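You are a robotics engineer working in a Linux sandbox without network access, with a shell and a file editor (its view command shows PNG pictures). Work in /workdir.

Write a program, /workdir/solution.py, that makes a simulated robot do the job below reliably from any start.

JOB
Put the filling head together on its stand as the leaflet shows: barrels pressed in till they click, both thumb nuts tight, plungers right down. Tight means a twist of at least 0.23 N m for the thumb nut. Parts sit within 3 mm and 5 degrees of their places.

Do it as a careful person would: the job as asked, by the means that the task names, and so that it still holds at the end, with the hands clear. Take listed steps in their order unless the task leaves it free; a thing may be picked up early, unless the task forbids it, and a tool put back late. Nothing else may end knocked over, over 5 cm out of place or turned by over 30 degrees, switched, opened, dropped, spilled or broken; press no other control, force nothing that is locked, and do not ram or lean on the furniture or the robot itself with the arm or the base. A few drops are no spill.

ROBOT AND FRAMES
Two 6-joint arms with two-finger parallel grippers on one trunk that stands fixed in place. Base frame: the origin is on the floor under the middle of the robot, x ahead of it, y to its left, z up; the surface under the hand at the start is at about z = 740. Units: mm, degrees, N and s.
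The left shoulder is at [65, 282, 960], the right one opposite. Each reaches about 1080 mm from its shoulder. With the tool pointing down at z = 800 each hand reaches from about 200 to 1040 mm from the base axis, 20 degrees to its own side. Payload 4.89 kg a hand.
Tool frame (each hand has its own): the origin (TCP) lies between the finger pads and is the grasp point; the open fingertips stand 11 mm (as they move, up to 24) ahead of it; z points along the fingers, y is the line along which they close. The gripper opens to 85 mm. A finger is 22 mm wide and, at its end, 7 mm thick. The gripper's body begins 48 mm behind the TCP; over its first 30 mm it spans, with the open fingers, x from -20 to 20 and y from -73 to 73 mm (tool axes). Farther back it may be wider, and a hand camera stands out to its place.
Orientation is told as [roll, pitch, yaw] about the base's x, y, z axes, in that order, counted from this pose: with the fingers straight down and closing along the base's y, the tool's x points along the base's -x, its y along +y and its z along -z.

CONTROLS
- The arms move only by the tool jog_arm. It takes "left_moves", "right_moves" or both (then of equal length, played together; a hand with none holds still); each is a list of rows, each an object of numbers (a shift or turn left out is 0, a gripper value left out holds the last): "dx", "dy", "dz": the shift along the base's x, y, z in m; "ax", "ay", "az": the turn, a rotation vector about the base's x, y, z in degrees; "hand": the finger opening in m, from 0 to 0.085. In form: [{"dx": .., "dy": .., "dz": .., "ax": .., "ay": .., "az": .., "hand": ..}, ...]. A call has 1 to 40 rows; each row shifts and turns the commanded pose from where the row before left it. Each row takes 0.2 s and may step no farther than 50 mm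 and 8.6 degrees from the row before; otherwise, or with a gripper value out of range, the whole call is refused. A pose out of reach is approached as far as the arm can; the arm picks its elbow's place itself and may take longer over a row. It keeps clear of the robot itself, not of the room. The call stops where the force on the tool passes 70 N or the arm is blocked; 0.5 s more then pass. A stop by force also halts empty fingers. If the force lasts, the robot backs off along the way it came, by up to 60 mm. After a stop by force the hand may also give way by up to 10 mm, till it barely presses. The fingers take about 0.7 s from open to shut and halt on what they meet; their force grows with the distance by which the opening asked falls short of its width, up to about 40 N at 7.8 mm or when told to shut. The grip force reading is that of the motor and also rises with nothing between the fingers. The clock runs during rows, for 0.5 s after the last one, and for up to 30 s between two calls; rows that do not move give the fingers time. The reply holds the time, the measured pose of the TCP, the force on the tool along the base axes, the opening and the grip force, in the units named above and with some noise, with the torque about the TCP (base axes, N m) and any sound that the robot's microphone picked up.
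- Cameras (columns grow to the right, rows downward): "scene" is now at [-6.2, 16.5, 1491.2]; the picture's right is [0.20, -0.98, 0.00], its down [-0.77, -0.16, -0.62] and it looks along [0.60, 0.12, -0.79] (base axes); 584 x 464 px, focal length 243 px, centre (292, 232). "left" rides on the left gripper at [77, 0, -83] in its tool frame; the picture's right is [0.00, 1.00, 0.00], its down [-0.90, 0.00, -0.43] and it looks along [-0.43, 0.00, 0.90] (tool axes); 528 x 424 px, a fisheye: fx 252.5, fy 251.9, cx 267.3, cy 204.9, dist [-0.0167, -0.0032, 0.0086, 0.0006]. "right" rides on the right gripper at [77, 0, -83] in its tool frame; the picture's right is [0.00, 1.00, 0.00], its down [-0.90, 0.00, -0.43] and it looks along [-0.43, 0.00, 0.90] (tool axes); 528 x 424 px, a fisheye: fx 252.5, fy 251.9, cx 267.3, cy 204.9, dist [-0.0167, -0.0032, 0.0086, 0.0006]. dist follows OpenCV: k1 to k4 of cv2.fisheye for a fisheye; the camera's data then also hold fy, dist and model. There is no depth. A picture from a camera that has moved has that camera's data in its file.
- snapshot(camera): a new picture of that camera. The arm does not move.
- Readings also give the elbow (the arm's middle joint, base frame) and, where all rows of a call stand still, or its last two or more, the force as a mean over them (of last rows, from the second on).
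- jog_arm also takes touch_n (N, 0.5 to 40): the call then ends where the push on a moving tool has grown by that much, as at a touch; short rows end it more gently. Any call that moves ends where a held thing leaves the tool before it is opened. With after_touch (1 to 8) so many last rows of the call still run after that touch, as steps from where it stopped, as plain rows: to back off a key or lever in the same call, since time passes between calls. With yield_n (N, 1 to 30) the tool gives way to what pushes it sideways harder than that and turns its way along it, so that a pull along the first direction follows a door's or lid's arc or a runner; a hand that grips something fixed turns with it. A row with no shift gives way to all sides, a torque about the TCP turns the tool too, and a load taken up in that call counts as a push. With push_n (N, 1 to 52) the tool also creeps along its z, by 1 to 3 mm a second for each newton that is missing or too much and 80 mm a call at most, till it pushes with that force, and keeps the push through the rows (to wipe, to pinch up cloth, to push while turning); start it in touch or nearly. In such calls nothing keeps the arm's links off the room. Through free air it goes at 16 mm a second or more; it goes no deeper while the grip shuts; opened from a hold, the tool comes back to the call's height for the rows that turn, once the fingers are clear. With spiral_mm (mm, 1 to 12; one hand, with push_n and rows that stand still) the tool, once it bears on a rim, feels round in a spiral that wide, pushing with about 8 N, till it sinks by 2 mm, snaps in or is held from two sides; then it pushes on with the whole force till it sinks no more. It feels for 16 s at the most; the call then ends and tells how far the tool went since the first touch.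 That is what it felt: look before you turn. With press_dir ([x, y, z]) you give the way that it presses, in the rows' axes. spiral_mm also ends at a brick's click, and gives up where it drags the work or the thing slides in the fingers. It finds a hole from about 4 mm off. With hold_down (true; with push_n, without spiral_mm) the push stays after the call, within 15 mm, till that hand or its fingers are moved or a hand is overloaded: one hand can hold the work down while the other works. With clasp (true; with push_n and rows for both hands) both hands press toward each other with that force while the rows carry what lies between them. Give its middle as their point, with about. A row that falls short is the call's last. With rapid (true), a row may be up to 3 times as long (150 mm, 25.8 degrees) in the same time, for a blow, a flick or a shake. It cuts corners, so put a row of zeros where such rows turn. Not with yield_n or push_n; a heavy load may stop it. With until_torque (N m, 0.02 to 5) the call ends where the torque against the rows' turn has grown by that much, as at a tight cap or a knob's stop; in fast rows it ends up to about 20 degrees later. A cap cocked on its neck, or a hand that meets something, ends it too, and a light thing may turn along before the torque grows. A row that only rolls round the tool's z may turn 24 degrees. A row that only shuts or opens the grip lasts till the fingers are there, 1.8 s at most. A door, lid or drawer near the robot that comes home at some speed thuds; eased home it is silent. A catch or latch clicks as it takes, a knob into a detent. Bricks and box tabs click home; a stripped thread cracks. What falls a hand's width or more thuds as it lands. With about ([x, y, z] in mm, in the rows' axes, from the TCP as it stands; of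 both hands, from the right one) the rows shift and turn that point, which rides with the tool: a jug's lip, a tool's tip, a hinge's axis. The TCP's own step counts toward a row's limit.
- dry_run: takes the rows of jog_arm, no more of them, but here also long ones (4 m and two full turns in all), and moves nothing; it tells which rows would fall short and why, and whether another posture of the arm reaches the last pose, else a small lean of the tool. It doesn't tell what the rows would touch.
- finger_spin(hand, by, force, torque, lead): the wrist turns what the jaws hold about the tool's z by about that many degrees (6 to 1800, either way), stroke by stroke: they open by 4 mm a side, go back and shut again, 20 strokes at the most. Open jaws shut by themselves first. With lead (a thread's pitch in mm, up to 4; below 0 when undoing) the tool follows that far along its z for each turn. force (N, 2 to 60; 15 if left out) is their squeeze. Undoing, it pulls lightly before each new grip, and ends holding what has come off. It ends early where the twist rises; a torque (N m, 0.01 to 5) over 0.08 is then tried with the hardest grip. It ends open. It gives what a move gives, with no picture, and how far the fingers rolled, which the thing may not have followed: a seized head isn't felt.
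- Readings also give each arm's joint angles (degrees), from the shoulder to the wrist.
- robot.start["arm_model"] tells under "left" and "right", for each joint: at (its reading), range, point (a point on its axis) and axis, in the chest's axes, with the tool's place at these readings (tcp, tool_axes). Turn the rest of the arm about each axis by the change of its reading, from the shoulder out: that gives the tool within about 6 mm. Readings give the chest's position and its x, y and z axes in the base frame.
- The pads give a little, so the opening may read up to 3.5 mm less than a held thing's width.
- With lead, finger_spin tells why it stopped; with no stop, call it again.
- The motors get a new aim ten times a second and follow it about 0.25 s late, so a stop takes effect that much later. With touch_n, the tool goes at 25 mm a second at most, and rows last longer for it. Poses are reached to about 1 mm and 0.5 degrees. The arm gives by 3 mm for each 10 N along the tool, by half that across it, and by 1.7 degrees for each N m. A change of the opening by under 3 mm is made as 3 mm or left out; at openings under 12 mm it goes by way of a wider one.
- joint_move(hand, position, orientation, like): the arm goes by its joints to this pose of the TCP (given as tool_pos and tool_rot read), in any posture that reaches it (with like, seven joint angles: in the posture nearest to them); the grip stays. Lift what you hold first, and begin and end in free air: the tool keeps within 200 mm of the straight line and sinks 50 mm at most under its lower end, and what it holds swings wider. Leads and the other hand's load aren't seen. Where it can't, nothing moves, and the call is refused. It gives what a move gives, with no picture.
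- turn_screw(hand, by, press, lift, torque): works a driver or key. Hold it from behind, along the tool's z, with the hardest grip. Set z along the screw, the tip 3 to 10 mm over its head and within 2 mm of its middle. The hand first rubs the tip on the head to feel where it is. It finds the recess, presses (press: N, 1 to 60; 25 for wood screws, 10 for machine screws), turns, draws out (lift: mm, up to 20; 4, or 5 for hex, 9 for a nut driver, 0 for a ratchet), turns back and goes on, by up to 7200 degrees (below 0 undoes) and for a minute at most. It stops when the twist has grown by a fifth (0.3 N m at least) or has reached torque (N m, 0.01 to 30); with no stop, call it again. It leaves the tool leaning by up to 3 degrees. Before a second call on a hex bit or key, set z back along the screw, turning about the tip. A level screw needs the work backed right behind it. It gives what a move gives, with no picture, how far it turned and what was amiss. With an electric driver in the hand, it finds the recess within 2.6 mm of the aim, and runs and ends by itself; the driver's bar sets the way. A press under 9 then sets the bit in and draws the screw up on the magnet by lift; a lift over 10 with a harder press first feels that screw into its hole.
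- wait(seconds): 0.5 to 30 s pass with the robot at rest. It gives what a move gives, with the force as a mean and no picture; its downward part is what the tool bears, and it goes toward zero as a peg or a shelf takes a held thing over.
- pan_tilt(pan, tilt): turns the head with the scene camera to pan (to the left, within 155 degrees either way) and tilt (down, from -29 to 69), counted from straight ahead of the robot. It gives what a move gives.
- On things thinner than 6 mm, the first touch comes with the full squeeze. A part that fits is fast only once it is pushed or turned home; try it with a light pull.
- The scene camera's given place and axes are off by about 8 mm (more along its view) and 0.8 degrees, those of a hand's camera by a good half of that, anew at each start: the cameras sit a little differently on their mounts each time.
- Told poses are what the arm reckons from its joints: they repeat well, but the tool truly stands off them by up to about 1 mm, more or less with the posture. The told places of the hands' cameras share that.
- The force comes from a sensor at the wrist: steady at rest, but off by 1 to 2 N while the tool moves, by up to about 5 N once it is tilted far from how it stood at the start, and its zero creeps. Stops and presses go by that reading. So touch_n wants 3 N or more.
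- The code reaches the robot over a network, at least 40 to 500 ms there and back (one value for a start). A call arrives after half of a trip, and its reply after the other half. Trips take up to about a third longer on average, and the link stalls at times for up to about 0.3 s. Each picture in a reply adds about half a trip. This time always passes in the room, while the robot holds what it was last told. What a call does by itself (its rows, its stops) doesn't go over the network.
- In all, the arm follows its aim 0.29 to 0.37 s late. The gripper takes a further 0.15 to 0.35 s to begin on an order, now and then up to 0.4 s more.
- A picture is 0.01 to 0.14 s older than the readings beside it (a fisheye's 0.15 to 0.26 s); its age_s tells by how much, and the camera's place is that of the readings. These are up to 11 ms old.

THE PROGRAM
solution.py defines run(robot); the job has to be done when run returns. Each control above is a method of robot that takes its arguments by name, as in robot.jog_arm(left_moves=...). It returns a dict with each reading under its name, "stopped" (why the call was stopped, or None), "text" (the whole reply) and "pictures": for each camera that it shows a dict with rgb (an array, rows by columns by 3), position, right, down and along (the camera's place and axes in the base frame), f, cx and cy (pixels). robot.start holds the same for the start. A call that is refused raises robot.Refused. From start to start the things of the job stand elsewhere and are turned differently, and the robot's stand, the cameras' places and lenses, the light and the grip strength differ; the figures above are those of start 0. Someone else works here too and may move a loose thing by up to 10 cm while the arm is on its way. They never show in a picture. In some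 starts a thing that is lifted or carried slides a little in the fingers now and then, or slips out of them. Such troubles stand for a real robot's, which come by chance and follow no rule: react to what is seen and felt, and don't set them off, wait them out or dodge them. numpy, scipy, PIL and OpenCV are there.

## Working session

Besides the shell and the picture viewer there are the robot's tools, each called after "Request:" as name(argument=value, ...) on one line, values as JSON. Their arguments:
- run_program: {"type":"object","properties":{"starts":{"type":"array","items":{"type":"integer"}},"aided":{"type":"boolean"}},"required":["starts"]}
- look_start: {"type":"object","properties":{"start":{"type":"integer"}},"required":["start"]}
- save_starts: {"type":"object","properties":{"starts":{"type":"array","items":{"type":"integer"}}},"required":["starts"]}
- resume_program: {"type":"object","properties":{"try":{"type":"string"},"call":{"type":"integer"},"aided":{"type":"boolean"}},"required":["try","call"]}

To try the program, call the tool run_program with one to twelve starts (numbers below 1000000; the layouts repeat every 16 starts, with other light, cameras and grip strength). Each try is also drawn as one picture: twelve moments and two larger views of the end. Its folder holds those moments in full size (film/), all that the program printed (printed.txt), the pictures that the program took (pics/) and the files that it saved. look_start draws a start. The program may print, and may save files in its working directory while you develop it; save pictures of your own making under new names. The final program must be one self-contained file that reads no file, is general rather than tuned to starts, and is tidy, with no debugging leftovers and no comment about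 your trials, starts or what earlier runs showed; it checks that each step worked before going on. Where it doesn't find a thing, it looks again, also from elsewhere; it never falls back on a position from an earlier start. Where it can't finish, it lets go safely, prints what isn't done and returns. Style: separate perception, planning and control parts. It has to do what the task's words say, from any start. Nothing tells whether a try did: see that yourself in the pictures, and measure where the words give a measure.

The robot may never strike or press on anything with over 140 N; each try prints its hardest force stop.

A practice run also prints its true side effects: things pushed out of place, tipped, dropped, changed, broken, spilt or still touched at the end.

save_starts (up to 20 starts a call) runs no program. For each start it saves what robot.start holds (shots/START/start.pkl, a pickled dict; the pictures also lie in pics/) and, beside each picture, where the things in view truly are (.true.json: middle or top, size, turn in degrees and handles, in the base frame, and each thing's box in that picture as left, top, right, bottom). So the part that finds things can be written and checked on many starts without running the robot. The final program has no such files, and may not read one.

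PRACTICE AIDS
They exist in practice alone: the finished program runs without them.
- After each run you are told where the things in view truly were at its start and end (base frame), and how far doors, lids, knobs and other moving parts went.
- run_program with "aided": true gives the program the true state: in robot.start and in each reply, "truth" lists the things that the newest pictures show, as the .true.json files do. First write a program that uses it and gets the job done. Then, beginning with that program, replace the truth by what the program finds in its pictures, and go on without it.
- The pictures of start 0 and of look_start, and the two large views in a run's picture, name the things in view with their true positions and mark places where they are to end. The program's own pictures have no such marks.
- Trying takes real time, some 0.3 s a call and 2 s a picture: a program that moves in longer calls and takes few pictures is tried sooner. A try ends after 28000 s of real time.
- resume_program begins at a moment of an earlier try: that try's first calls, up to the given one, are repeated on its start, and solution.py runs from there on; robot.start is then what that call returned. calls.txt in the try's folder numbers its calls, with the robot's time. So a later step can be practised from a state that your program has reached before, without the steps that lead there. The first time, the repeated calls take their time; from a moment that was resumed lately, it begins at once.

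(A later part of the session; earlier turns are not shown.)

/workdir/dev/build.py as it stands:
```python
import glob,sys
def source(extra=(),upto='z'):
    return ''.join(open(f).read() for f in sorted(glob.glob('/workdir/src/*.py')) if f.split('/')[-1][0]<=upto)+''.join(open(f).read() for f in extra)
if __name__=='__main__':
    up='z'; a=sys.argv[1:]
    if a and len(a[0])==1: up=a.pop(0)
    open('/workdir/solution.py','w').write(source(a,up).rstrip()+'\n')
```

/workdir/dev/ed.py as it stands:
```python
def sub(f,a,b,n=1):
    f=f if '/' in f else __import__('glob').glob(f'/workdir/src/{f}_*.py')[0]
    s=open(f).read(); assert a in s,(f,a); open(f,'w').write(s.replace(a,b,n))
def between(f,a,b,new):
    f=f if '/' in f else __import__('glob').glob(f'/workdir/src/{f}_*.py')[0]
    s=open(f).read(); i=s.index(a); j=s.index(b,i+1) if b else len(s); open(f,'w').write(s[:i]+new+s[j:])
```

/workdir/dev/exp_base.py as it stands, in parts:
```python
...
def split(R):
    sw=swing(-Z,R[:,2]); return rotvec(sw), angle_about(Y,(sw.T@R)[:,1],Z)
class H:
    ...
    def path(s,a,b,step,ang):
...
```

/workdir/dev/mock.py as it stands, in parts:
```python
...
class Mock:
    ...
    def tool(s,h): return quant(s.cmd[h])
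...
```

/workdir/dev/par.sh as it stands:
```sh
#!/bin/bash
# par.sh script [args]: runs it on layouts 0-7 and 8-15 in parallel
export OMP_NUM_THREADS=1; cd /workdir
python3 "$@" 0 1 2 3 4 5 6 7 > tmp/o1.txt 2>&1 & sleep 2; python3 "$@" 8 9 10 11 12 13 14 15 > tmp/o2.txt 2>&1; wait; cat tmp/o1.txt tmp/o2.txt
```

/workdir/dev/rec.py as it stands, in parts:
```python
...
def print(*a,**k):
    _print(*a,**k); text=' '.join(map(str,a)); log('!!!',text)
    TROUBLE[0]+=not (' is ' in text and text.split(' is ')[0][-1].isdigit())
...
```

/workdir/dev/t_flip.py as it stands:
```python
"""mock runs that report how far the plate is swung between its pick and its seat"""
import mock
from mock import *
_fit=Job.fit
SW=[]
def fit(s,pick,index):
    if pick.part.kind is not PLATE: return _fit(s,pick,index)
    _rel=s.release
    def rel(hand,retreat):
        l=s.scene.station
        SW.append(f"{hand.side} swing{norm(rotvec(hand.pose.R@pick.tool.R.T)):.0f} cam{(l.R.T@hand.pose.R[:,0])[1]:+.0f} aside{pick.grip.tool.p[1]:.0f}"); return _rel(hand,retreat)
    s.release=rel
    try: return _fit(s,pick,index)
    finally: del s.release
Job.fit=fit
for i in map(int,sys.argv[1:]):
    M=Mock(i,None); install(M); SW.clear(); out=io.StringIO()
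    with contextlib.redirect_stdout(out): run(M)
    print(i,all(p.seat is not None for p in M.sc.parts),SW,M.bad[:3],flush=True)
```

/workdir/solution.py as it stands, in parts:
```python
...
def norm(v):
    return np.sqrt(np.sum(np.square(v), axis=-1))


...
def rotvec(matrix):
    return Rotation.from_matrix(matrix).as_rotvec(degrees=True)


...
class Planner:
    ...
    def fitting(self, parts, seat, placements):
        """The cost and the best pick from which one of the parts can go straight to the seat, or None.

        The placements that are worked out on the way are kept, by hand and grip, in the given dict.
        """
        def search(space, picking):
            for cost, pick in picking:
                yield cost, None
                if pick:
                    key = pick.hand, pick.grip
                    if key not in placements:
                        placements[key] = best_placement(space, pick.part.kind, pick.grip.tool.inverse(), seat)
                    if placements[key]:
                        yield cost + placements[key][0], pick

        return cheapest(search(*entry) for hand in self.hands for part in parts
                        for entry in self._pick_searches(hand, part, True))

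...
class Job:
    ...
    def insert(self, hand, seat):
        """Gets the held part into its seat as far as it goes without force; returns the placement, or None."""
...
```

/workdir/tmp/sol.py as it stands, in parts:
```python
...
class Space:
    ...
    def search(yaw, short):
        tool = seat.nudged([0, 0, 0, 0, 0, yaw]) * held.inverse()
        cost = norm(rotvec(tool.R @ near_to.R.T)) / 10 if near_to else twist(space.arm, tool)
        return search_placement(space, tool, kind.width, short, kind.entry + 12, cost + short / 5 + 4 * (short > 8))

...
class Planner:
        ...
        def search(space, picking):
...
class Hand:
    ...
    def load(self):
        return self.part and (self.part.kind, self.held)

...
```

```bash
cd /workdir; cat > dev/t_swung.py <<'EOF'
"""for real runs: the camera's heading at the look before the plate's pick, and at the next look by that hand"""
import glob,json,sys,numpy as np,re
for d in sorted(sum([glob.glob(f'runs/{a}_start*') for a in sys.argv[1:]],[])):
    i=int(d.split('start')[1])%16
    t=[t for f in glob.glob(f'shots/{i}/pics/*.true.json') for t in json.load(open(f))['things'] if t['name']=='guide plate'][0]['centre']
    P=[(f.split('/')[-1][:-5],json.load(open(f))) for f in sorted(glob.glob(d+'/pics/*.json')) if re.search(r'_(left|right)\.json',f)]
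    out=[]
    for k,(n,c) in enumerate(P):
        p=c['position']
        if abs(p[0]-t[0])<6 and abs(abs(p[1]-t[1])-77)<8 and abs(p[2]-901)<12 and abs(c['right'][0])>.99:
            n2,c2=next((m,e) for m,e in P[k+1:] if m[4:]==n[4:])
            out.append(f"{n} {c['right'][0]:+.0f} -> {n2} {c2['right'][0]:+.0f} x+{c2['position'][0]-t[0]:.0f} {'SWUNG' if c['right'][0]*c2['right'][0]<0 else 'kept'}")
    print(d,i,out)
EOF
python3 dev/t_swung.py 019 020
```

```text
runs/019_start1008 0 ['168_left -1 -> 174_left +1 x+121 SWUNG']
runs/019_start1009 1 ['185_left -1 -> 192_left +1 x+120 SWUNG']
runs/019_start1010 2 ['177_left -1 -> 182_left +1 x+119 SWUNG']
runs/019_start1011 3 ['173_left -1 -> 179_left +1 x+121 SWUNG']
runs/019_start1012 4 ['189_right -1 -> 194_right -1 x+121 kept']
runs/019_start1013 5 ['202_right -1 -> 207_right -1 x+120 kept']
runs/019_start1014 6 ['165_left -1 -> 172_left +1 x+120 SWUNG', '203_right +1 -> 210_right -0 x+54 SWUNG']
runs/019_start1015 7 ['165_right -1 -> 171_right -1 x+120 kept']
runs/019_start1016 8 ['171_right +1 -> 177_right -1 x+121 SWUNG']
runs/019_start1017 9 ['188_right -1 -> 193_right -1 x+120 kept']
runs/019_start1018 10 ['148_left +1 -> 155_left +1 x+121 kept']
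runs/019_start1019 11 ['158_right -1 -> 164_right -1 x+121 kept']
runs/020_start1020 12 ['211_left +1 -> 217_left +1 x+121 kept']
runs/020_start1021 13 ['184_right -1 -> 190_right -1 x+122 kept']
runs/020_start1022 14 ['202_right -1 -> 208_right -1 x+120 kept']
runs/020_start1023 15 ['187_left -1 -> 193_left +1 x+120 SWUNG']
```

```bash
cd /workdir; python3 - <<'EOF'
import sys; sys.path.insert(0,'dev')
from ed import *
sub('m','''        The placements that are worked out on the way are kept, by hand and grip, in the given dict.
''','''        A grip that has the long plate swung end for end on its way costs more.
        The placements that are worked out on the way are kept, by hand and grip, in the given dict.
''')
sub('m','''                        yield cost + placements[key][0], pick
''','''                        placing, placement = placements[key]
                        swung = 0 if pick.part.kind.round else norm(rotvec(placement.tool.R @ pick.tool.R.T))
                        yield cost + placing + max(0, swung - 90) / 30, pick
''')
EOF
python3 dev/build.py; diff tmp/final_v1.py solution.py; awk 'length>120' solution.py | wc -l; python3 -m py_compile solution.py && echo compiled
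time dev/par.sh dev/t_flip.py
```

```text
1825a1826
>         A grip that has the long plate swung end for end on its way costs more.
1836c1837,1839
<                         yield cost + placements[key][0], pick
---
>                         placing, placement = placements[key]
>                         swung = 0 if pick.part.kind.round else norm(rotvec(placement.tool.R @ pick.tool.R.T))
>                         yield cost + placing + max(0, swung - 90) / 30, pick
0
compiled
0 True ['left swing1 cam+1 aside0'] []
1 True ['left swing1 cam+1 aside0'] []
2 True ['left swing1 cam+1 aside0'] []
3 True ['left swing1 cam+1 aside0'] []
4 True ['right swing1 cam-1 aside0'] []
5 True ['right swing1 cam-1 aside0'] []
6 True ['left swing0 cam+1 aside0'] []
7 True ['right swing0 cam-1 aside0'] []
8 True ['right swing1 cam-1 aside0'] []
9 True ['right swing1 cam-1 aside0'] []
10 True ['left swing1 cam+1 aside0'] []
11 True ['right swing1 cam-1 aside0'] []
12 True ['left swing1 cam+1 aside0'] []
13 True ['right swing1 cam-1 aside0'] []
14 True ['right swing1 cam-1 aside0'] []
15 True ['left swing1 cam+1 aside0'] []
real	8m7.644s
user	15m31.994s
sys	0m0.736s
```

Request:
run_program(starts=[2000,2001,2002,2003,2004,2005,2006,2007,2008,2009,2010,2015])

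```text
start 2000: the program ran to its end; ended at 997 s after 239 calls; force stops 0; side effects: none; picture: runs/021_start2000/film.png
truly, at the start (base frame, mm): filling nozzle middle [426.0, 327.0, 754.0], turned 89.0 degrees; dosing plunger middle [634.0, -106.0, 803.0], turned -90.0 degrees; filling nozzle middle [477.0, 228.0, 754.0], turned -102.0 degrees; dosing plunger middle [634.0, -150.0, 803.0], turned -90.0 degrees; filling nozzle middle [715.0, 349.0, 754.0], turned -73.0 degrees; dosing plunger middle [634.0, -194.0, 803.0], turned -90.0 degrees; guide plate middle [504.0, 65.0, 760.0], turned -90.0 degrees; dosing barrel middle [578.0, 367.0, 751.0], turned -150.0 degrees; dosing barrel middle [614.0, 298.0, 755.0], turned 164.0 degrees; dosing barrel middle [662.0, 213.0, 754.0], turned 7.0 degrees; thumb nut middle [418.0, 40.0, 748.0], turned 92.0 degrees; thumb nut middle [546.0, -166.0, 748.0], turned -134.0 degrees; battery cell middle [629.0, -348.0, 778.0], turned -90.0 degrees; battery cell middle [629.0, -392.0, 778.0], turned -90.0 degrees; cell cover middle [539.0, -370.0, 748.0], turned -90.0 degrees; leaflet middle [878.0, 26.0, 873.0], turned -92.0 degrees
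truly, at the end (base frame, mm): filling nozzle middle [624.0, 65.0, 801.0], turned 168.0 degrees; dosing plunger middle [624.0, 107.0, 875.0], turned -150.0 degrees; filling nozzle middle [624.0, 107.0, 801.0], turned -106.0 degrees; dosing plunger middle [623.0, 23.0, 875.0], turned 45.0 degrees; filling nozzle middle [624.0, 23.0, 801.0], turned 124.0 degrees; dosing plunger middle [624.0, 65.0, 875.0], turned 15.0 degrees; guide plate middle [624.0, 65.0, 884.0], turned -90.0 degrees; dosing barrel middle [624.0, 65.0, 858.0], turned 157.0 degrees; dosing barrel middle [624.0, 107.0, 858.0], turned 159.0 degrees; dosing barrel middle [624.0, 23.0, 858.0], turned -161.0 degrees; thumb nut middle [624.0, 159.0, 896.0], turned 136.0 degrees; thumb nut middle [624.0, -29.0, 896.0], turned -62.0 degrees; vaporiser body middle [569.0, -540.0, 778.0], turned -90.0 degrees; cell cover middle [539.0, -370.0, 748.0], turned -90.0 degrees; battery cell middle [629.0, -392.0, 778.0], turned -90.0 degrees; battery cell middle [629.0, -348.0, 778.0], turned -90.0 degrees
Nozzle 1 is set into the shelf.
Nozzle 2 is set into the shelf.
Nozzle 3 is set into the shelf.
Barrel 1 is pressed in till it clicked.
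Barrel 2 is pressed in till it clicked.
Barrel 3 is pressed in till it clicked.
Guide plate 1 is pressed down to its stop.
Thumb nut 1 is tightened to 0.4 N m.
Thumb nut 2 is tightened to 0.4 N m.
Plunger 1 is pressed down to its stop.
Plunger 2 is pressed down to its stop.
Plunger 3 is pressed down to its stop.
The filling head is put together.

start 2001: the program ran to its end; ended at 1054 s after 250 calls; force stops 0; side effects: none; picture: runs/021_start2001/film.png
truly, at the start (base frame, mm): filling nozzle middle [717.0, 156.0, 754.0], turned -160.0 degrees; dosing plunger middle [634.0, -156.0, 803.0], turned -90.0 degrees; filling nozzle middle [622.0, 177.0, 751.0], turned 40.0 degrees; dosing plunger middle [634.0, -200.0, 803.0], turned -90.0 degrees; filling nozzle middle [432.0, 219.0, 754.0], turned 89.0 degrees; dosing plunger middle [634.0, -244.0, 803.0], turned -90.0 degrees; guide plate middle [504.0, 15.0, 760.0], turned -90.0 degrees; dosing barrel middle [680.0, 279.0, 752.0], turned -31.0 degrees; dosing barrel middle [689.0, 212.0, 751.0], turned 42.0 degrees; dosing barrel middle [717.0, 99.0, 751.0], turned 82.0 degrees; thumb nut middle [546.0, -165.0, 748.0], turned -55.0 degrees; thumb nut middle [426.0, -168.0, 748.0], turned 41.0 degrees; battery cell middle [629.0, -398.0, 778.0], turned -90.0 degrees; battery cell middle [629.0, -442.0, 778.0], turned -90.0 degrees; cell cover middle [539.0, -420.0, 748.0], turned -90.0 degrees; vaporiser body middle [569.0, -590.0, 778.0], turned -90.0 degrees
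truly, at the end (base frame, mm): filling nozzle middle [624.0, 57.0, 801.0], turned -130.0 degrees; dosing plunger middle [624.0, 57.0, 875.0], turned 45.0 degrees; filling nozzle middle [624.0, -27.0, 801.0], turned -152.0 degrees; dosing plunger middle [624.0, -27.0, 875.0], turned 45.0 degrees; filling nozzle middle [624.0, 15.0, 801.0], turned 169.0 degrees; dosing plunger middle [624.0, 16.0, 875.0], turned 15.0 degrees; guide plate middle [624.0, 15.0, 884.0], turned -90.0 degrees; dosing barrel middle [624.0, 15.0, 858.0], turned -180.0 degrees; dosing barrel middle [624.0, -27.0, 858.0], turned -147.0 degrees; dosing barrel middle [624.0, 57.0, 858.0], turned 179.0 degrees; thumb nut middle [624.0, 109.0, 896.0], turned 14.0 degrees; thumb nut middle [624.0, -79.0, 896.0], turned 121.0 degrees; cell cover middle [539.0, -420.0, 748.0], turned -90.0 degrees; vaporiser body middle [569.0, -590.0, 778.0], turned -90.0 degrees; battery cell middle [629.0, -442.0, 778.0], turned -90.0 degrees; battery cell middle [629.0, -398.0, 778.0], turned -90.0 degrees
Nozzle 1 is set into the shelf.
Nozzle 2 is set into the shelf.
Nozzle 3 is set into the shelf.
Barrel 1 is pressed in till it clicked.
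Barrel 2 is pressed in till it clicked.
Barrel 3 is pressed in till it clicked.
Guide plate 1 is pressed down to its stop.
Thumb nut 1 is tightened to 0.4 N m.
Thumb nut 2 is tightened to 0.4 N m.
Plunger 1 is pressed down to its stop.
Plunger 2 is pressed down to its stop.
Plunger 3 is pressed down to its stop.
The filling head is put together.

start 2002: the program ran to its end; ended at 971 s after 238 calls; force stops 0; side effects: none; picture: runs/021_start2002/film.png
truly, at the start (base frame, mm): filling nozzle middle [534.0, 107.0, 754.0], turned 71.0 degrees; dosing plunger middle [734.0, -156.0, 803.0], turned -90.0 degrees; filling nozzle middle [651.0, 106.0, 754.0], turned 101.0 degrees; dosing plunger middle [734.0, -200.0, 803.0], turned -90.0 degrees; filling nozzle middle [465.0, -66.0, 754.0], turned 31.0 degrees; dosing plunger middle [734.0, -244.0, 803.0], turned -90.0 degrees; guide plate middle [604.0, 15.0, 760.0], turned -90.0 degrees; dosing barrel middle [730.0, 314.0, 754.0], turned 130.0 degrees; dosing barrel middle [878.0, 270.0, 751.0], turned -29.0 degrees; dosing barrel middle [691.0, 195.0, 751.0], turned -11.0 degrees; thumb nut middle [654.0, -213.0, 748.0], turned 122.0 degrees; thumb nut middle [515.0, -316.0, 748.0], turned -122.0 degrees; leaflet middle [881.0, -95.0, 873.0], turned -92.0 degrees; battery cell middle [729.0, -398.0, 778.0], turned -90.0 degrees; cell cover middle [639.0, -420.0, 748.0], turned -90.0 degrees; battery cell middle [729.0, -442.0, 778.0], turned -90.0 degrees
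truly, at the end (base frame, mm): filling nozzle middle [724.0, 15.0, 801.0], turned 167.0 degrees; dosing plunger middle [724.0, 56.0, 875.0], turned 30.0 degrees; filling nozzle middle [724.0, 57.0, 801.0], turned -132.0 degrees; dosing plunger middle [724.0, -27.0, 875.0], turned 45.0 degrees; filling nozzle middle [724.0, -27.0, 801.0], turned 119.0 degrees; dosing plunger middle [723.0, 15.0, 875.0], turned 15.0 degrees; guide plate middle [724.0, 14.0, 884.0], turned -90.0 degrees; dosing barrel middle [724.0, -27.0, 858.0], turned -168.0 degrees; dosing barrel middle [724.0, 15.0, 858.0], turned 167.0 degrees; dosing barrel middle [724.0, 57.0, 858.0], turned 157.0 degrees; thumb nut middle [724.0, 109.0, 896.0], turned 157.0 degrees; thumb nut middle [724.0, -79.0, 896.0], turned -44.0 degrees
Nozzle 1 is set into the shelf.
Nozzle 2 is set into the shelf.
Nozzle 3 is set into the shelf.
Barrel 1 is pressed in till it clicked.
Barrel 2 is pressed in till it clicked.
Barrel 3 is pressed in till it clicked.
Guide plate 1 is pressed down to its stop.
Thumb nut 1 is tightened to 0.4 N m.
Thumb nut 2 is tightened to 0.4 N m.
Plunger 1 is pressed down to its stop.
Plunger 2 is pressed down to its stop.
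Plunger 3 is pressed down to its stop.
The filling head is put together.

start 2003: the program ran to its end; ended at 956 s after 251 calls; force stops 0; side effects: none; picture: runs/021_start2003/film.png
truly, at the start (base frame, mm): filling nozzle middle [578.0, 280.0, 750.0], turned 157.0 degrees; dosing plunger middle [634.0, -156.0, 803.0], turned -90.0 degrees; filling nozzle middle [413.0, 159.0, 754.0], turned -99.0 degrees; dosing plunger middle [634.0, -200.0, 803.0], turned -90.0 degrees; filling nozzle middle [534.0, -19.0, 750.0], turned -136.0 degrees; dosing plunger middle [634.0, -244.0, 803.0], turned -90.0 degrees; guide plate middle [504.0, 15.0, 760.0], turned -90.0 degrees; dosing barrel middle [777.0, 271.0, 751.0], turned 119.0 degrees; dosing barrel middle [675.0, 164.0, 753.0], turned -63.0 degrees; dosing barrel middle [730.0, 134.0, 751.0], turned -3.0 degrees; thumb nut middle [589.0, -193.0, 748.0], turned 6.0 degrees; thumb nut middle [499.0, -343.0, 748.0], turned -131.0 degrees
truly, at the end (base frame, mm): filling nozzle middle [624.0, -27.0, 801.0], turned -19.0 degrees; dosing plunger middle [624.0, 56.0, 875.0], turned 45.0 degrees; filling nozzle middle [624.0, 15.0, 801.0], turned 166.0 degrees; dosing plunger middle [624.0, -27.0, 875.0], turned 45.0 degrees; filling nozzle middle [624.0, 57.0, 801.0], turned 36.0 degrees; dosing plunger middle [624.0, 16.0, 875.0], turned 15.0 degrees; guide plate middle [624.0, 15.0, 884.0], turned -90.0 degrees; dosing barrel middle [624.0, 15.0, 858.0], turned 162.0 degrees; dosing barrel middle [624.0, 57.0, 858.0], turned 132.0 degrees; dosing barrel middle [624.0, -27.0, 858.0], turned -175.0 degrees; thumb nut middle [624.0, 109.0, 896.0], turned 81.0 degrees; thumb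 nut middle [624.0, -79.0, 896.0], turned -54.0 degrees; cell cover middle [539.0, -420.0, 748.0], turned -90.0 degrees; vaporiser body middle [569.0, -590.0, 778.0], turned -90.0 degrees; battery cell middle [629.0, -442.0, 778.0], turned -90.0 degrees; battery cell middle [629.0, -398.0, 778.0], turned -90.0 degrees
Nozzle 1 is set into the shelf.
Nozzle 2 is set into the shelf.
Nozzle 3 is set into the shelf.
Barrel 1 is pressed in till it clicked.
Barrel 2 is pressed in till it clicked.
Barrel 3 is pressed in till it clicked.
Guide plate 1 is pressed down to its stop.
Thumb nut 1 is tightened to 0.4 N m.
The thumb nut isn't where it was; looking for it.
Thumb nut 2 is tightened to 0.4 N m.
Plunger 1 is pressed down to its stop.
Plunger 2 is pressed down to its stop.
Plunger 3 is pressed down to its stop.
The filling head is put together.

start 2004: the program ran to its end; ended at 1016 s after 269 calls; force stops 0; side effects: none; picture: runs/021_start2004/film.png
truly, at the start (base frame, mm): filling nozzle middle [417.0, 245.0, 754.0], turned -8.0 degrees; dosing plunger middle [684.0, -206.0, 803.0], turned -90.0 degrees; filling nozzle middle [787.0, 72.0, 754.0], turned 85.0 degrees; dosing plunger middle [684.0, -250.0, 803.0], turned -90.0 degrees; filling nozzle middle [768.0, -161.0, 754.0], turned 68.0 degrees; dosing plunger middle [684.0, -294.0, 803.0], turned -90.0 degrees; guide plate middle [554.0, -35.0, 760.0], turned -90.0 degrees; dosing barrel middle [851.0, 177.0, 751.0], turned -45.0 degrees; dosing barrel middle [684.0, 180.0, 784.0], turned -90.0 degrees; dosing barrel middle [777.0, 126.0, 751.0], turned 78.0 degrees; thumb nut middle [611.0, -131.0, 748.0], turned 168.0 degrees; thumb nut middle [611.0, -245.0, 748.0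], turned -116.0 degrees; battery cell middle [679.0, -448.0, 778.0], turned -90.0 degrees; cell cover middle [589.0, -470.0, 748.0], turned -90.0 degrees; battery cell middle [679.0, -492.0, 778.0], turned -90.0 degrees
truly, at the end (base frame, mm): filling nozzle middle [674.0, -77.0, 801.0], turned 106.0 degrees; dosing plunger middle [674.0, 7.0, 875.0], turned 45.0 degrees; filling nozzle middle [674.0, -35.0, 801.0], turned 154.0 degrees; dosing plunger middle [674.0, -78.0, 875.0], turned 45.0 degrees; filling nozzle middle [674.0, 7.0, 801.0], turned -132.0 degrees; dosing plunger middle [673.0, -35.0, 875.0], turned 15.0 degrees; guide plate middle [674.0, -35.0, 884.0], turned -90.0 degrees; dosing barrel middle [674.0, -77.0, 858.0], turned -168.0 degrees; dosing barrel middle [674.0, -35.0, 858.0], turned 164.0 degrees; dosing barrel middle [674.0, 7.0, 858.0], turned -167.0 degrees; thumb nut middle [674.0, 59.0, 896.0], turned -56.0 degrees; thumb nut middle [674.0, -129.0, 896.0], turned -160.0 degrees; cell cover middle [589.0, -470.0, 748.0], turned -90.0 degrees
Nozzle 1 is set into the shelf.
Nozzle 2 is set into the shelf.
Nozzle 3 is set into the shelf.
Barrel 1 is pressed in till it clicked.
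Barrel 2 is pressed in till it clicked.
Barrel 3 is pressed in till it clicked.
Guide plate 1 is pressed down to its stop.
Thumb nut 1 is tightened to 0.4 N m.
Thumb nut 2 is tightened to 0.4 N m.
Plunger 1 is pressed down to its stop.
Plunger 2 is pressed down to its stop.
Plunger 3 is pressed down to its stop.
The filling head is put together.

start 2005: the program ran to its end; ended at 1217 s after 276 calls; force stops 0; side effects: none; picture: runs/021_start2005/film.png
truly, at the start (base frame, mm): filling nozzle middle [768.0, 133.0, 750.0], turned 57.0 degrees; dosing plunger middle [684.0, -206.0, 803.0], turned -90.0 degrees; filling nozzle middle [449.0, 174.0, 754.0], turned -171.0 degrees; dosing plunger middle [684.0, -250.0, 803.0], turned -90.0 degrees; filling nozzle middle [746.0, 194.0, 754.0], turned 68.0 degrees; dosing plunger middle [684.0, -294.0, 803.0], turned -90.0 degrees; guide plate middle [554.0, -35.0, 760.0], turned -90.0 degrees; dosing barrel middle [894.0, 223.0, 751.0], turned -50.0 degrees; dosing barrel middle [650.0, 156.0, 751.0], turned -2.0 degrees; dosing barrel middle [753.0, 106.0, 751.0], turned 51.0 degrees; thumb nut middle [570.0, -187.0, 748.0], turned 164.0 degrees; thumb nut middle [425.0, -197.0, 748.0], turned 175.0 degrees
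truly, at the end (base frame, mm): filling nozzle middle [674.0, 7.0, 801.0], turned -17.0 degrees; dosing plunger middle [674.0, 7.0, 875.0], turned -143.0 degrees; filling nozzle middle [674.0, -35.0, 801.0], turned 169.0 degrees; dosing plunger middle [673.0, -77.0, 875.0], turned 42.0 degrees; filling nozzle middle [674.0, -77.0, 801.0], turned 63.0 degrees; dosing plunger middle [674.0, -35.0, 875.0], turned 15.0 degrees; guide plate middle [674.0, -35.0, 884.0], turned -90.0 degrees; dosing barrel middle [674.0, -77.0, 858.0], turned 151.0 degrees; dosing barrel middle [674.0, 7.0, 858.0], turned 177.0 degrees; dosing barrel middle [674.0, -35.0, 858.0], turned -40.0 degrees; thumb nut middle [674.0, 59.0, 896.0], turned -117.0 degrees; thumb nut middle [674.0, -129.0, 896.0], turned -110.0 degrees; cell cover middle [589.0, -470.0, 748.0], turned -90.0 degrees
Nozzle 1 is set into the shelf.
Nozzle 2 is set into the shelf.
Nozzle 3 is set into the shelf.
Barrel 1 is pressed in till it clicked.
Mishap: the barrel slipped out of the left hand.
Barrel 2 is pressed in till it clicked.
Barrel 3 is pressed in till it clicked.
Guide plate 1 is pressed down to its stop.
Thumb nut 1 is tightened to 0.4 N m.
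Thumb nut 2 is tightened to 0.4 N m.
Plunger 1 is pressed down to its stop.
Plunger 2 is pressed down to its stop.
Mishap: the plunger slipped out of the right hand.
Plunger 3 is pressed down to its stop.
The filling head is put together.

start 2006: the program ran to its end; ended at 897 s after 237 calls; force stops 0; side effects: none; picture: runs/021_start2006/film.png
truly, at the start (base frame, mm): filling nozzle middle [795.0, 256.0, 754.0], turned 119.0 degrees; dosing plunger middle [634.0, -106.0, 803.0], turned -90.0 degrees; filling nozzle middle [460.0, 264.0, 754.0], turned 71.0 degrees; dosing plunger middle [634.0, -150.0, 803.0], turned -90.0 degrees; filling nozzle middle [638.0, 389.0, 750.0], turned 109.0 degrees; dosing plunger middle [634.0, -194.0, 803.0], turned -90.0 degrees; guide plate middle [504.0, 65.0, 760.0], turned -90.0 degrees; dosing barrel middle [676.0, 339.0, 751.0], turned 4.0 degrees; dosing barrel middle [689.0, 240.0, 751.0], turned -2.0 degrees; dosing barrel middle [720.0, 205.0, 751.0], turned -17.0 degrees; thumb nut middle [499.0, -96.0, 748.0], turned 40.0 degrees; thumb nut middle [466.0, -176.0, 748.0], turned 23.0 degrees; battery cell middle [629.0, -348.0, 778.0], turned -90.0 degrees
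truly, at the end (base frame, mm): filling nozzle middle [624.0, 107.0, 801.0], turned -130.0 degrees; dosing plunger middle [624.0, 107.0, 875.0], turned -136.0 degrees; filling nozzle middle [624.0, 65.0, 801.0], turned 169.0 degrees; dosing plunger middle [624.0, 23.0, 875.0], turned 45.0 degrees; filling nozzle middle [624.0, 23.0, 801.0], turned 134.0 degrees; dosing plunger middle [624.0, 65.0, 875.0], turned 15.0 degrees; guide plate middle [623.0, 65.0, 884.0], turned -90.0 degrees; dosing barrel middle [624.0, 65.0, 858.0], turned -123.0 degrees; dosing barrel middle [624.0, 23.0, 858.0], turned 3.0 degrees; dosing barrel middle [624.0, 107.0, 858.0], turned -122.0 degrees; thumb nut middle [624.0, 159.0, 896.0], turned 133.0 degrees; thumb nut middle [624.0, -29.0, 896.0], turned -82.0 degrees; vaporiser body middle [569.0, -540.0, 778.0], turned -90.0 degrees; cell cover middle [539.0, -370.0, 748.0], turned -90.0 degrees; battery cell middle [629.0, -392.0, 778.0], turned -90.0 degrees; battery cell middle [629.0, -348.0, 778.0], turned -90.0 degrees
Nozzle 1 is set into the shelf.
Nozzle 2 is set into the shelf.
Nozzle 3 is set into the shelf.
Barrel 1 is pressed in till it clicked.
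Barrel 2 is pressed in till it clicked.
Barrel 3 is pressed in till it clicked.
Guide plate 1 is pressed down to its stop.
Thumb nut 1 is tightened to 0.4 N m.
Thumb nut 2 is tightened to 0.4 N m.
Plunger 1 is pressed down to its stop.
Plunger 2 is pressed down to its stop.
Plunger 3 is pressed down to its stop.
The filling head is put together.

start 2007: the program ran to its end; ended at 980 s after 238 calls; force stops 0; side effects: none; picture: runs/021_start2007/film.png
truly, at the start (base frame, mm): filling nozzle middle [773.0, 105.0, 754.0], turned -28.0 degrees; dosing plunger middle [684.0, -206.0, 803.0], turned -90.0 degrees; filling nozzle middle [548.0, 207.0, 754.0], turned 16.0 degrees; dosing plunger middle [684.0, -250.0, 803.0], turned -90.0 degrees; filling nozzle middle [480.0, 147.0, 754.0], turned -107.0 degrees; dosing plunger middle [684.0, -294.0, 803.0], turned -90.0 degrees; guide plate middle [554.0, -35.0, 760.0], turned -90.0 degrees; dosing barrel middle [749.0, 265.0, 751.0], turned -139.0 degrees; dosing barrel middle [768.0, 178.0, 751.0], turned 23.0 degrees; dosing barrel middle [684.0, 136.0, 784.0], turned -90.0 degrees; thumb nut middle [571.0, -190.0, 748.0], turned 100.0 degrees; thumb nut middle [547.0, -335.0, 748.0], turned 21.0 degrees; battery cell middle [679.0, -448.0, 778.0], turned -90.0 degrees; battery cell middle [679.0, -492.0, 778.0], turned -90.0 degrees; cell cover middle [589.0, -470.0, 748.0], turned -90.0 degrees
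truly, at the end (base frame, mm): filling nozzle middle [674.0, 7.0, 801.0], turned -134.0 degrees; dosing plunger middle [674.0, 7.0, 875.0], turned -135.0 degrees; filling nozzle middle [674.0, -77.0, 801.0], turned 116.0 degrees; dosing plunger middle [673.0, -77.0, 875.0], turned 30.0 degrees; filling nozzle middle [674.0, -35.0, 801.0], turned 168.0 degrees; dosing plunger middle [674.0, -35.0, 875.0], turned -165.0 degrees; guide plate middle [674.0, -34.0, 884.0], turned -90.0 degrees; dosing barrel middle [674.0, -77.0, 858.0], turned -177.0 degrees; dosing barrel middle [674.0, 7.0, 858.0], turned 168.0 degrees; dosing barrel middle [674.0, -35.0, 858.0], turned 135.0 degrees; thumb nut middle [674.0, 59.0, 896.0], turned -178.0 degrees; thumb nut middle [674.0, -129.0, 896.0], turned 103.0 degrees; cell cover middle [589.0, -470.0, 748.0], turned -90.0 degrees
Nozzle 1 is set into the shelf.
Nozzle 2 is set into the shelf.
Nozzle 3 is set into the shelf.
Barrel 1 is pressed in till it clicked.
Barrel 2 is pressed in till it clicked.
Barrel 3 is pressed in till it clicked.
Guide plate 1 is pressed down to its stop.
Thumb nut 1 is tightened to 0.4 N m.
Thumb nut 2 is tightened to 0.4 N m.
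Plunger 1 is pressed down to its stop.
Plunger 2 is pressed down to its stop.
Plunger 3 is pressed down to its stop.
The filling head is put together.

start 2008: the program ran to its end; ended at 902 s after 239 calls; force stops 0; side effects: none; picture: runs/021_start2008/film.png
truly, at the start (base frame, mm): filling nozzle middle [427.0, -25.0, 754.0], turned -127.0 degrees; dosing plunger middle [634.0, -206.0, 803.0], turned -90.0 degrees; filling nozzle middle [524.0, 305.0, 754.0], turned -143.0 degrees; dosing plunger middle [634.0, -250.0, 803.0], turned -90.0 degrees; filling nozzle middle [371.0, 131.0, 754.0], turned 176.0 degrees; dosing plunger middle [634.0, -294.0, 803.0], turned -90.0 degrees; guide plate middle [504.0, -35.0, 760.0], turned -90.0 degrees; dosing barrel middle [806.0, 261.0, 751.0], turned 20.0 degrees; dosing barrel middle [715.0, 154.0, 751.0], turned 146.0 degrees; dosing barrel middle [572.0, 168.0, 751.0], turned 3.0 degrees; thumb nut middle [435.0, -173.0, 748.0], turned -145.0 degrees; thumb nut middle [515.0, -240.0, 748.0], turned -134.0 degrees; battery cell middle [629.0, -448.0, 778.0], turned -90.0 degrees; battery cell middle [629.0, -492.0, 778.0], turned -90.0 degrees; cell cover middle [539.0, -470.0, 748.0], turned -90.0 degrees
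truly, at the end (base frame, mm): filling nozzle middle [624.0, 7.0, 801.0], turned -111.0 degrees; dosing plunger middle [624.0, 6.0, 875.0], turned 40.0 degrees; filling nozzle middle [624.0, -77.0, 801.0], turned 123.0 degrees; dosing plunger middle [624.0, -77.0, 875.0], turned -150.0 degrees; filling nozzle middle [624.0, -35.0, 801.0], turned 169.0 degrees; dosing plunger middle [624.0, -35.0, 875.0], turned 15.0 degrees; guide plate middle [624.0, -35.0, 884.0], turned -90.0 degrees; dosing barrel middle [624.0, -35.0, 858.0], turned 163.0 degrees; dosing barrel middle [624.0, -77.0, 858.0], turned 111.0 degrees; dosing barrel middle [624.0, 7.0, 858.0], turned 5.0 degrees; thumb nut middle [624.0, -129.0, 896.0], turned -88.0 degrees; thumb nut middle [624.0, 59.0, 896.0], turned -67.0 degrees; cell cover middle [539.0, -470.0, 748.0], turned -90.0 degrees; battery cell middle [629.0, -492.0, 778.0], turned -90.0 degrees; battery cell middle [629.0, -448.0, 778.0], turned -90.0 degrees; vaporiser body middle [569.0, -640.0, 778.0], turned -90.0 degrees
Nozzle 1 is set into the shelf.
Nozzle 2 is set into the shelf.
Nozzle 3 is set into the shelf.
Barrel 1 is pressed in till it clicked.
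Barrel 2 is pressed in till it clicked.
Barrel 3 is pressed in till it clicked.
Guide plate 1 is pressed down to its stop.
Thumb nut 1 is tightened to 0.4 N m.
Thumb nut 2 is tightened to 0.4 N m.
Plunger 1 is pressed down to its stop.
Plunger 2 is pressed down to its stop.
Plunger 3 is pressed down to its stop.
The filling head is put together.

start 2009: the program ran to its end; ended at 1077 s after 245 calls; force stops 0; side effects: none; picture: runs/021_start2009/film.png
truly, at the start (base frame, mm): filling nozzle middle [888.0, 83.0, 754.0], turned -58.0 degrees; dosing plunger middle [684.0, -256.0, 803.0], turned -90.0 degrees; filling nozzle middle [546.0, 124.0, 754.0], turned -130.0 degrees; dosing plunger middle [684.0, -300.0, 803.0], turned -90.0 degrees; filling nozzle middle [480.0, -62.0, 754.0], turned 104.0 degrees; dosing plunger middle [684.0, -344.0, 803.0], turned -90.0 degrees; guide plate middle [554.0, -85.0, 760.0], turned -90.0 degrees; dosing barrel middle [869.0, 175.0, 751.0], turned -142.0 degrees; dosing barrel middle [678.0, 201.0, 755.0], turned -53.0 degrees; dosing barrel middle [661.0, 63.0, 755.0], turned 159.0 degrees; thumb nut middle [483.0, -126.0, 748.0], turned -171.0 degrees; thumb nut middle [605.0, -354.0, 748.0], turned 18.0 degrees; battery cell middle [679.0, -498.0, 778.0], turned -90.0 degrees; leaflet middle [854.0, -214.0, 873.0], turned -97.0 degrees; cell cover middle [589.0, -520.0, 748.0], turned -90.0 degrees; battery cell middle [679.0, -542.0, 778.0], turned -90.0 degrees
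truly, at the end (base frame, mm): filling nozzle middle [674.0, -127.0, 801.0], turned 122.0 degrees; dosing plunger middle [674.0, -43.0, 875.0], turned 45.0 degrees; filling nozzle middle [674.0, -43.0, 801.0], turned -106.0 degrees; dosing plunger middle [675.0, -127.0, 875.0], turned 45.0 degrees; filling nozzle middle [674.0, -85.0, 801.0], turned -165.0 degrees; dosing plunger middle [674.0, -85.0, 875.0], turned 15.0 degrees; guide plate middle [674.0, -85.0, 884.0], turned -90.0 degrees; dosing barrel middle [674.0, -127.0, 858.0], turned -162.0 degrees; dosing barrel middle [674.0, -85.0, 858.0], turned 179.0 degrees; dosing barrel middle [674.0, -43.0, 858.0], turned -178.0 degrees; thumb nut middle [674.0, -179.0, 896.0], turned 170.0 degrees; thumb nut middle [674.0, 9.0, 896.0], turned 48.0 degrees; cell cover middle [589.0, -520.0, 748.0], turned -90.0 degrees
Nozzle 1 is set into the shelf.
Nozzle 2 is set into the shelf.
Nozzle 3 is set into the shelf.
Barrel 1 is pressed in till it clicked.
Barrel 2 is pressed in till it clicked.
Barrel 3 is pressed in till it clicked.
Guide plate 1 is pressed down to its stop.
The thumb nut isn't where it was; looking for it.
Thumb nut 1 is tightened to 0.4 N m.
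Thumb nut 2 is tightened to 0.4 N m.
Plunger 1 is pressed down to its stop.
Plunger 2 is pressed down to its stop.
Plunger 3 is pressed down to its stop.
The filling head is put together.

start 2010: the program ran to its end; ended at 1488 s after 265 calls; force stops 0; side effects: none; picture: runs/021_start2010/film.png
truly, at the start (base frame, mm): filling nozzle middle [526.0, 153.0, 754.0], turned 156.0 degrees; dosing plunger middle [734.0, -156.0, 803.0], turned -90.0 degrees; filling nozzle middle [674.0, 9.0, 754.0], turned 51.0 degrees; dosing plunger middle [734.0, -200.0, 803.0], turned -90.0 degrees; filling nozzle middle [596.0, 365.0, 754.0], turned 95.0 degrees; dosing plunger middle [734.0, -244.0, 803.0], turned -90.0 degrees; guide plate middle [604.0, 15.0, 760.0], turned -90.0 degrees; dosing barrel middle [842.0, 331.0, 751.0], turned -69.0 degrees; dosing barrel middle [829.0, 244.0, 751.0], turned -69.0 degrees; dosing barrel middle [802.0, 163.0, 751.0], turned 156.0 degrees; thumb nut middle [797.0, -145.0, 748.0], turned 108.0 degrees; thumb nut middle [545.0, -207.0, 748.0], turned -134.0 degrees; battery cell middle [729.0, -398.0, 778.0], turned -90.0 degrees; cell cover middle [639.0, -420.0, 748.0], turned -90.0 degrees
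truly, at the end (base frame, mm): filling nozzle middle [724.0, 15.0, 801.0], turned 164.0 degrees; dosing plunger middle [723.0, 57.0, 875.0], turned 45.0 degrees; filling nozzle middle [724.0, 57.0, 801.0], turned 156.0 degrees; dosing plunger middle [724.0, -27.0, 875.0], turned 30.0 degrees; filling nozzle middle [724.0, -27.0, 801.0], turned 153.0 degrees; dosing plunger middle [724.0, 15.0, 875.0], turned -165.0 degrees; guide plate middle [724.0, 15.0, 884.0], turned -90.0 degrees; dosing barrel middle [724.0, -27.0, 858.0], turned -161.0 degrees; dosing barrel middle [724.0, 57.0, 858.0], turned 176.0 degrees; dosing barrel middle [724.0, 15.0, 858.0], turned 168.0 degrees; thumb nut middle [724.0, 109.0, 896.0], turned -128.0 degrees; thumb nut middle [724.0, -79.0, 896.0], turned -62.0 degrees
Nozzle 1 is set into the shelf.
Nozzle 2 is set into the shelf.
Nozzle 3 is set into the shelf.
Barrel 1 is pressed in till it clicked.
Barrel 2 is pressed in till it clicked.
Barrel 3 is pressed in till it clicked.
Guide plate 1 is pressed down to its stop.
The thumb nut isn't home yet.
The thumb nut isn't home yet.
Thumb nut 1 is tightened to 0.4 N m.
Thumb nut 2 is tightened to 0.4 N m.
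Plunger 1 is pressed down to its stop.
Plunger 2 is pressed down to its stop.
Plunger 3 is pressed down to its stop.
The filling head is put together.

start 2015: the program ran to its end; ended at 1055 s after 270 calls; force stops 0; side effects: none; picture: runs/021_start2015/film.png
truly, at the start (base frame, mm): filling nozzle middle [728.0, 99.0, 754.0], turned -44.0 degrees; dosing plunger middle [634.0, -156.0, 803.0], turned -90.0 degrees; filling nozzle middle [709.0, -6.0, 754.0], turned -69.0 degrees; dosing plunger middle [634.0, -200.0, 803.0], turned -90.0 degrees; filling nozzle middle [436.0, 136.0, 754.0], turned -62.0 degrees; dosing plunger middle [634.0, -244.0, 803.0], turned -90.0 degrees; guide plate middle [504.0, 15.0, 760.0], turned -90.0 degrees; dosing barrel middle [776.0, 324.0, 751.0], turned 83.0 degrees; dosing barrel middle [714.0, 253.0, 751.0], turned -170.0 degrees; dosing barrel middle [700.0, 181.0, 751.0], turned 129.0 degrees; thumb nut middle [486.0, -141.0, 748.0], turned -32.0 degrees; thumb nut middle [727.0, -251.0, 748.0], turned 175.0 degrees; battery cell middle [629.0, -398.0, 778.0], turned -90.0 degrees; battery cell middle [629.0, -442.0, 778.0], turned -90.0 degrees; cell cover middle [539.0, -420.0, 748.0], turned -90.0 degrees; vaporiser body middle [569.0, -590.0, 778.0], turned -90.0 degrees
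truly, at the end (base frame, mm): filling nozzle middle [624.0, -27.0, 801.0], turned 131.0 degrees; dosing plunger middle [623.0, 57.0, 875.0], turned 56.0 degrees; filling nozzle middle [624.0, 57.0, 801.0], turned -101.0 degrees; dosing plunger middle [623.0, -27.0, 875.0], turned 54.0 degrees; filling nozzle middle [624.0, 16.0, 801.0], turned -165.0 degrees; dosing plunger middle [624.0, 15.0, 875.0], turned 15.0 degrees; guide plate middle [624.0, 15.0, 884.0], turned -90.0 degrees; dosing barrel middle [624.0, 16.0, 858.0], turned 177.0 degrees; dosing barrel middle [624.0, -27.0, 858.0], turned -169.0 degrees; dosing barrel middle [624.0, 57.0, 858.0], turned 167.0 degrees; thumb nut middle [624.0, 109.0, 896.0], turned 50.0 degrees; thumb nut middle [624.0, -79.0, 896.0], turned -106.0 degrees; cell cover middle [539.0, -420.0, 748.0], turned -90.0 degrees; vaporiser body middle [569.0, -590.0, 778.0], turned -90.0 degrees; battery cell middle [629.0, -442.0, 778.0], turned -90.0 degrees; battery cell middle [629.0, -398.0, 778.0], turned -90.0 degrees
Nozzle 1 is set into the shelf.
Nozzle 2 is set into the shelf.
Nozzle 3 is set into the shelf.
Barrel 1 is pressed in till it clicked.
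Barrel 2 is pressed in till it clicked.
Barrel 3 is pressed in till it clicked.
Guide plate 1 is pressed down to its stop.
Mishap: the thumb nut slipped out of the right hand.
Thumb nut 1 is tightened to 0.4 N m.
Thumb nut 2 is tightened to 0.4 N m.
Plunger 1 is pressed down to its stop.
Plunger 2 is pressed down to its stop.
Plunger 3 is pressed down to its stop.
The filling head is put together.
```

```bash
cd /workdir; D=runs/021_start2010; awk '$1>=158 && $1<=222 {printf "%s:%s:%s  ", $1,$2,$4} END{print ""}' $D/calls.txt; grep -n "def screw" -A22 solution.py; grep -n "def fit_seated" -A32 solution.py; grep -n "class Fit\|Fit = " -A22 solution.py; python3 - <<'EOF'
import glob,json,re
for f in sorted(glob.glob('/workdir/runs/021_start2010/pics/*.json')):
    n=int(f.split('/')[-1][:3])
    if n>170 and n<275: print(f.split('/')[-1][:-5], json.load(open(f))['position'],end='; ')
EOF
```

```text
158:725.6:jog_arm  159:725.8:snapshot  160:736.0:jog_arm  161:740.2:jog_arm  162:740.4:snapshot  163:747.9:jog_arm  164:748.1:snapshot  165:752.8:jog_arm  166:754.6:jog_arm  167:756.1:jog_arm  168:836.3:finger_spin  169:896.7:finger_spin  170:963.2:finger_spin  171:1025.4:finger_spin  172:1027.0:jog_arm  173:1030.3:jog_arm  174:1030.5:snapshot  175:1030.9:snapshot  176:1032.3:snapshot  177:1032.8:snapshot  178:1038.8:jog_arm  179:1038.9:snapshot  180:1048.4:jog_arm  181:1050.7:jog_arm  182:1050.9:snapshot  183:1057.0:jog_arm  184:1057.2:snapshot  185:1061.9:jog_arm  186:1064.0:jog_arm  187:1065.4:jog_arm  188:1126.9:finger_spin  189:1128.7:jog_arm  190:1131.9:jog_arm  191:1132.1:snapshot  192:1132.7:snapshot  193:1143.0:jog_arm  194:1145.1:jog_arm  195:1145.3:snapshot  196:1150.1:jog_arm  197:1151.9:jog_arm  198:1155.1:jog_arm  199:1161.7:jog_arm  200:1161.8:snapshot  201:1174.9:jog_arm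  202:1178.7:jog_arm  203:1178.9:snapshot  204:1181.3:jog_arm  205:1185.5:jog_arm  206:1251.5:finger_spin  207:1312.3:finger_spin  208:1313.9:jog_arm  209:1317.2:jog_arm  210:1317.4:snapshot  211:1317.9:snapshot  212:1325.6:jog_arm  213:1325.8:snapshot  214:1330.5:jog_arm  215:1332.5:jog_arm  216:1335.7:jog_arm  217:1340.3:jog_arm  218:1340.5:snapshot  219:1343.8:jog_arm  220:1344.0:snapshot  221:1353.8:jog_arm  222:1356.2:jog_arm  
2084:    def screw(self, degrees, pitch, torque):
2085-        """Turns what lies between the fingers, by so much or up to this torque; True if it got to the torque."""
2086-        self.part = None
2087-        stopped = self._call(self.robot.finger_spin, hand=self.side, by=degrees, lead=pitch, torque=torque)
2088-        return "torque asked for" in stopped
2089-
2090-
2091-# ======================================================================================================
2092-# The job
2093-# ======================================================================================================
2094-
2095-# Poses (x, y, z, yaw, lean) from which the left hand looks; the right mirrors them.
2096-# The lookouts are told from the table's level under the robot, the others in the station's frame.
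2097-LOOKOUTS = [(480, 120, 440, 0, -10), (520, 330, 450, -20, -5)]
2098-SURVEY = [(-150, 230, 300, 0, -15), (90, 260, 320, -60, -10), (50, 70, 310, 10, -8), (-30, 10, 215, -80, -10),
2099-          (-30, -40, 215, 80, -10), (-150, 40, 170, 0, 25), (-50, 215, 180, 0, -10)]
2100-OUTSKIRTS = [(-260, 60, 260, 0, -20), (-230, 400, 280, 30, -15), (60, 430, 300, 0, -10), (200, 330, 330, -70, 0)]
2101-
2102-HOVER, CHAMFERS, CENTRING_FORCE = 16.0, 17.0, 12.0
2103-TAPS = np.array([[2, 0, 0], [1, 2, 0], [-1, 2, 0], [-2, 0, 0], [-1, -2, 0], [1, -2, 0]])
2104-CLICK_FORCES, SEATING_FORCES = (22.0, 35.0), {PLATE: 8.0, PLUNGER: 14.0}
2105-NUT_PITCH, NUT_THREAD, NUT_TORQUE = 1.25, 5.0, 0.4
2106-
1201:def fit_seated(evidence, seat, rise):
1202-    """The fit of a part in this seat, or so much higher at the most: upright, unless it clearly shows to be aslant."""
1203-    upright = fit_upright(evidence, seat, rise)
1204-    foot = Pose(upright.pose.to_world(evidence.kind.foot))
1205-    pose = climb(close_sight(evidence, upright.pose), upright.pose, np.array([1.5, 1.5, 1.5, 7, 7, 0]), foot)
1206-    sight = close_sight(evidence, pose)
1207-    lifted = climb(sight, pose, np.array([3, 3, 4, 3, 3, 0]))
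1208-    aslant = best_fit(refine(sight, start, 2 * FREE) for start in (pose, lifted))
1209-    return aslant if aslant.merit > upright.merit + 0.18 else upright
1210-
1211-
1212-def find_parts(kind, scene, views, wanted, around=None):
1213-    """Up to so many parts of the kind that the scene doesn't hold yet, the most certain first."""
1214-    evidence, fits = Evidence(kind, views, scene), []
1215-    evidence.doubt_beyond(scene.top)
1216-
1217-    def chosen():
1218-        distinct = []
1219-        for fit in sorted(fits, key=lambda fit: -fit.merit):
1220-            if fit.sound and not any(overlap(kind, fit.pose, other.pose) for other in distinct):
1221-                distinct.append(fit)
1222-        return distinct[:wanted]
1223-
1224-    def unexplained(point):
1225-        certain = [fit for fit in chosen() if fit.certain]
1226-        return len(certain) < wanted and all(kind.body.moved(fit.pose).distance(point) > 6 for fit in certain)
1227-
1228-    places = [(scene.station * Pose(place), 0) for place in RACKED.get(kind, [])]
1229-    for pose, rise in places + [(scene.seat(kind, index), kind.entry) for index in scene.open_seats(kind)]:
1230-        if all(norm(part.pose.p - pose.p) > 10 for part in scene.parts if part.kind is kind):
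1231-            fit = fit_upright(evidence.of(showing(views, pose.p, 6)), pose, rise)
1232-            fits += [fit] * int(fit.share > 0.35)
1233-    if kind is PLATE:
874:class Fit(namedtuple("Fit", "pose match share")):
875-    """A part's pose, with how well its colour (match) and its edges (share) agree with the pictures."""
876-
877-    @property
878-    def merit(self):
879-        return self.match + self.share
880-
881-    @property
882-    def sound(self):
883-        return self.match > 0.5 and self.share > 0.25 and self.merit > 0.92
884-
885-    @property
886-    def plausible(self):
887-        """Enough for a part that is expected there: clear edges make up for a faint colour."""
888-        return self.sound or self.match > 0.25 and self.share > 0.42
889-
890-    @property
891-    def certain(self):
892-        return self.sound and self.merit > 1.25
893-
894-
895-def best_fit(fits):
896-    return max(fits, key=lambda fit: fit.merit, default=None)
173_right [648.9, -98.9, 1032.1]; 176_left [824.9, 99.9, 1051.3]; 188_right [777.4, -23.6, 1045.2]; 190_left [617.3, 96.7, 1018.1]; 191_right [777.4, -23.6, 1045.2]; 192_left [617.3, 96.7, 1018.1]; 195_left [517.6, -82.6, 1018.2]; 199_left [823.1, 100.4, 1017.6]; 201_right [668.6, -24.5, 1042.0]; 215_right [648.3, -59.1, 1040.6]; 216_left [823.2, 100.4, 1017.6]; 217_right [648.3, -59.1, 1040.6]; 218_left [823.2, 100.3, 1017.6]; 220_left [619.0, 96.6, 1017.7]; 223_left [517.2, -83.0, 1018.4]; 225_right [684.9, -10.9, 1042.6]; 233_right [771.9, -137.3, 1043.3]; 234_left [517.3, -83.0, 1018.4]; 237_right [851.4, -90.9, 896.5]; 242_right [649.7, 90.3, 1030.6]; 245_left [544.8, 210.3, 1048.8]; 253_right [657.3, 67.5, 1044.9]; 255_left [544.8, 210.4, 1048.8]; 257_right [732.8, -319.4, 993.1]; 262_right [648.9, -5.5, 1116.7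]; 264_left [617.4, 190.3, 1095.1]; 270_right [648.7, -6.1, 1065.1]; 272_left [616.9, 191.2, 998.2]; 274_right [733.8, -123.3, 992.9]; 
```

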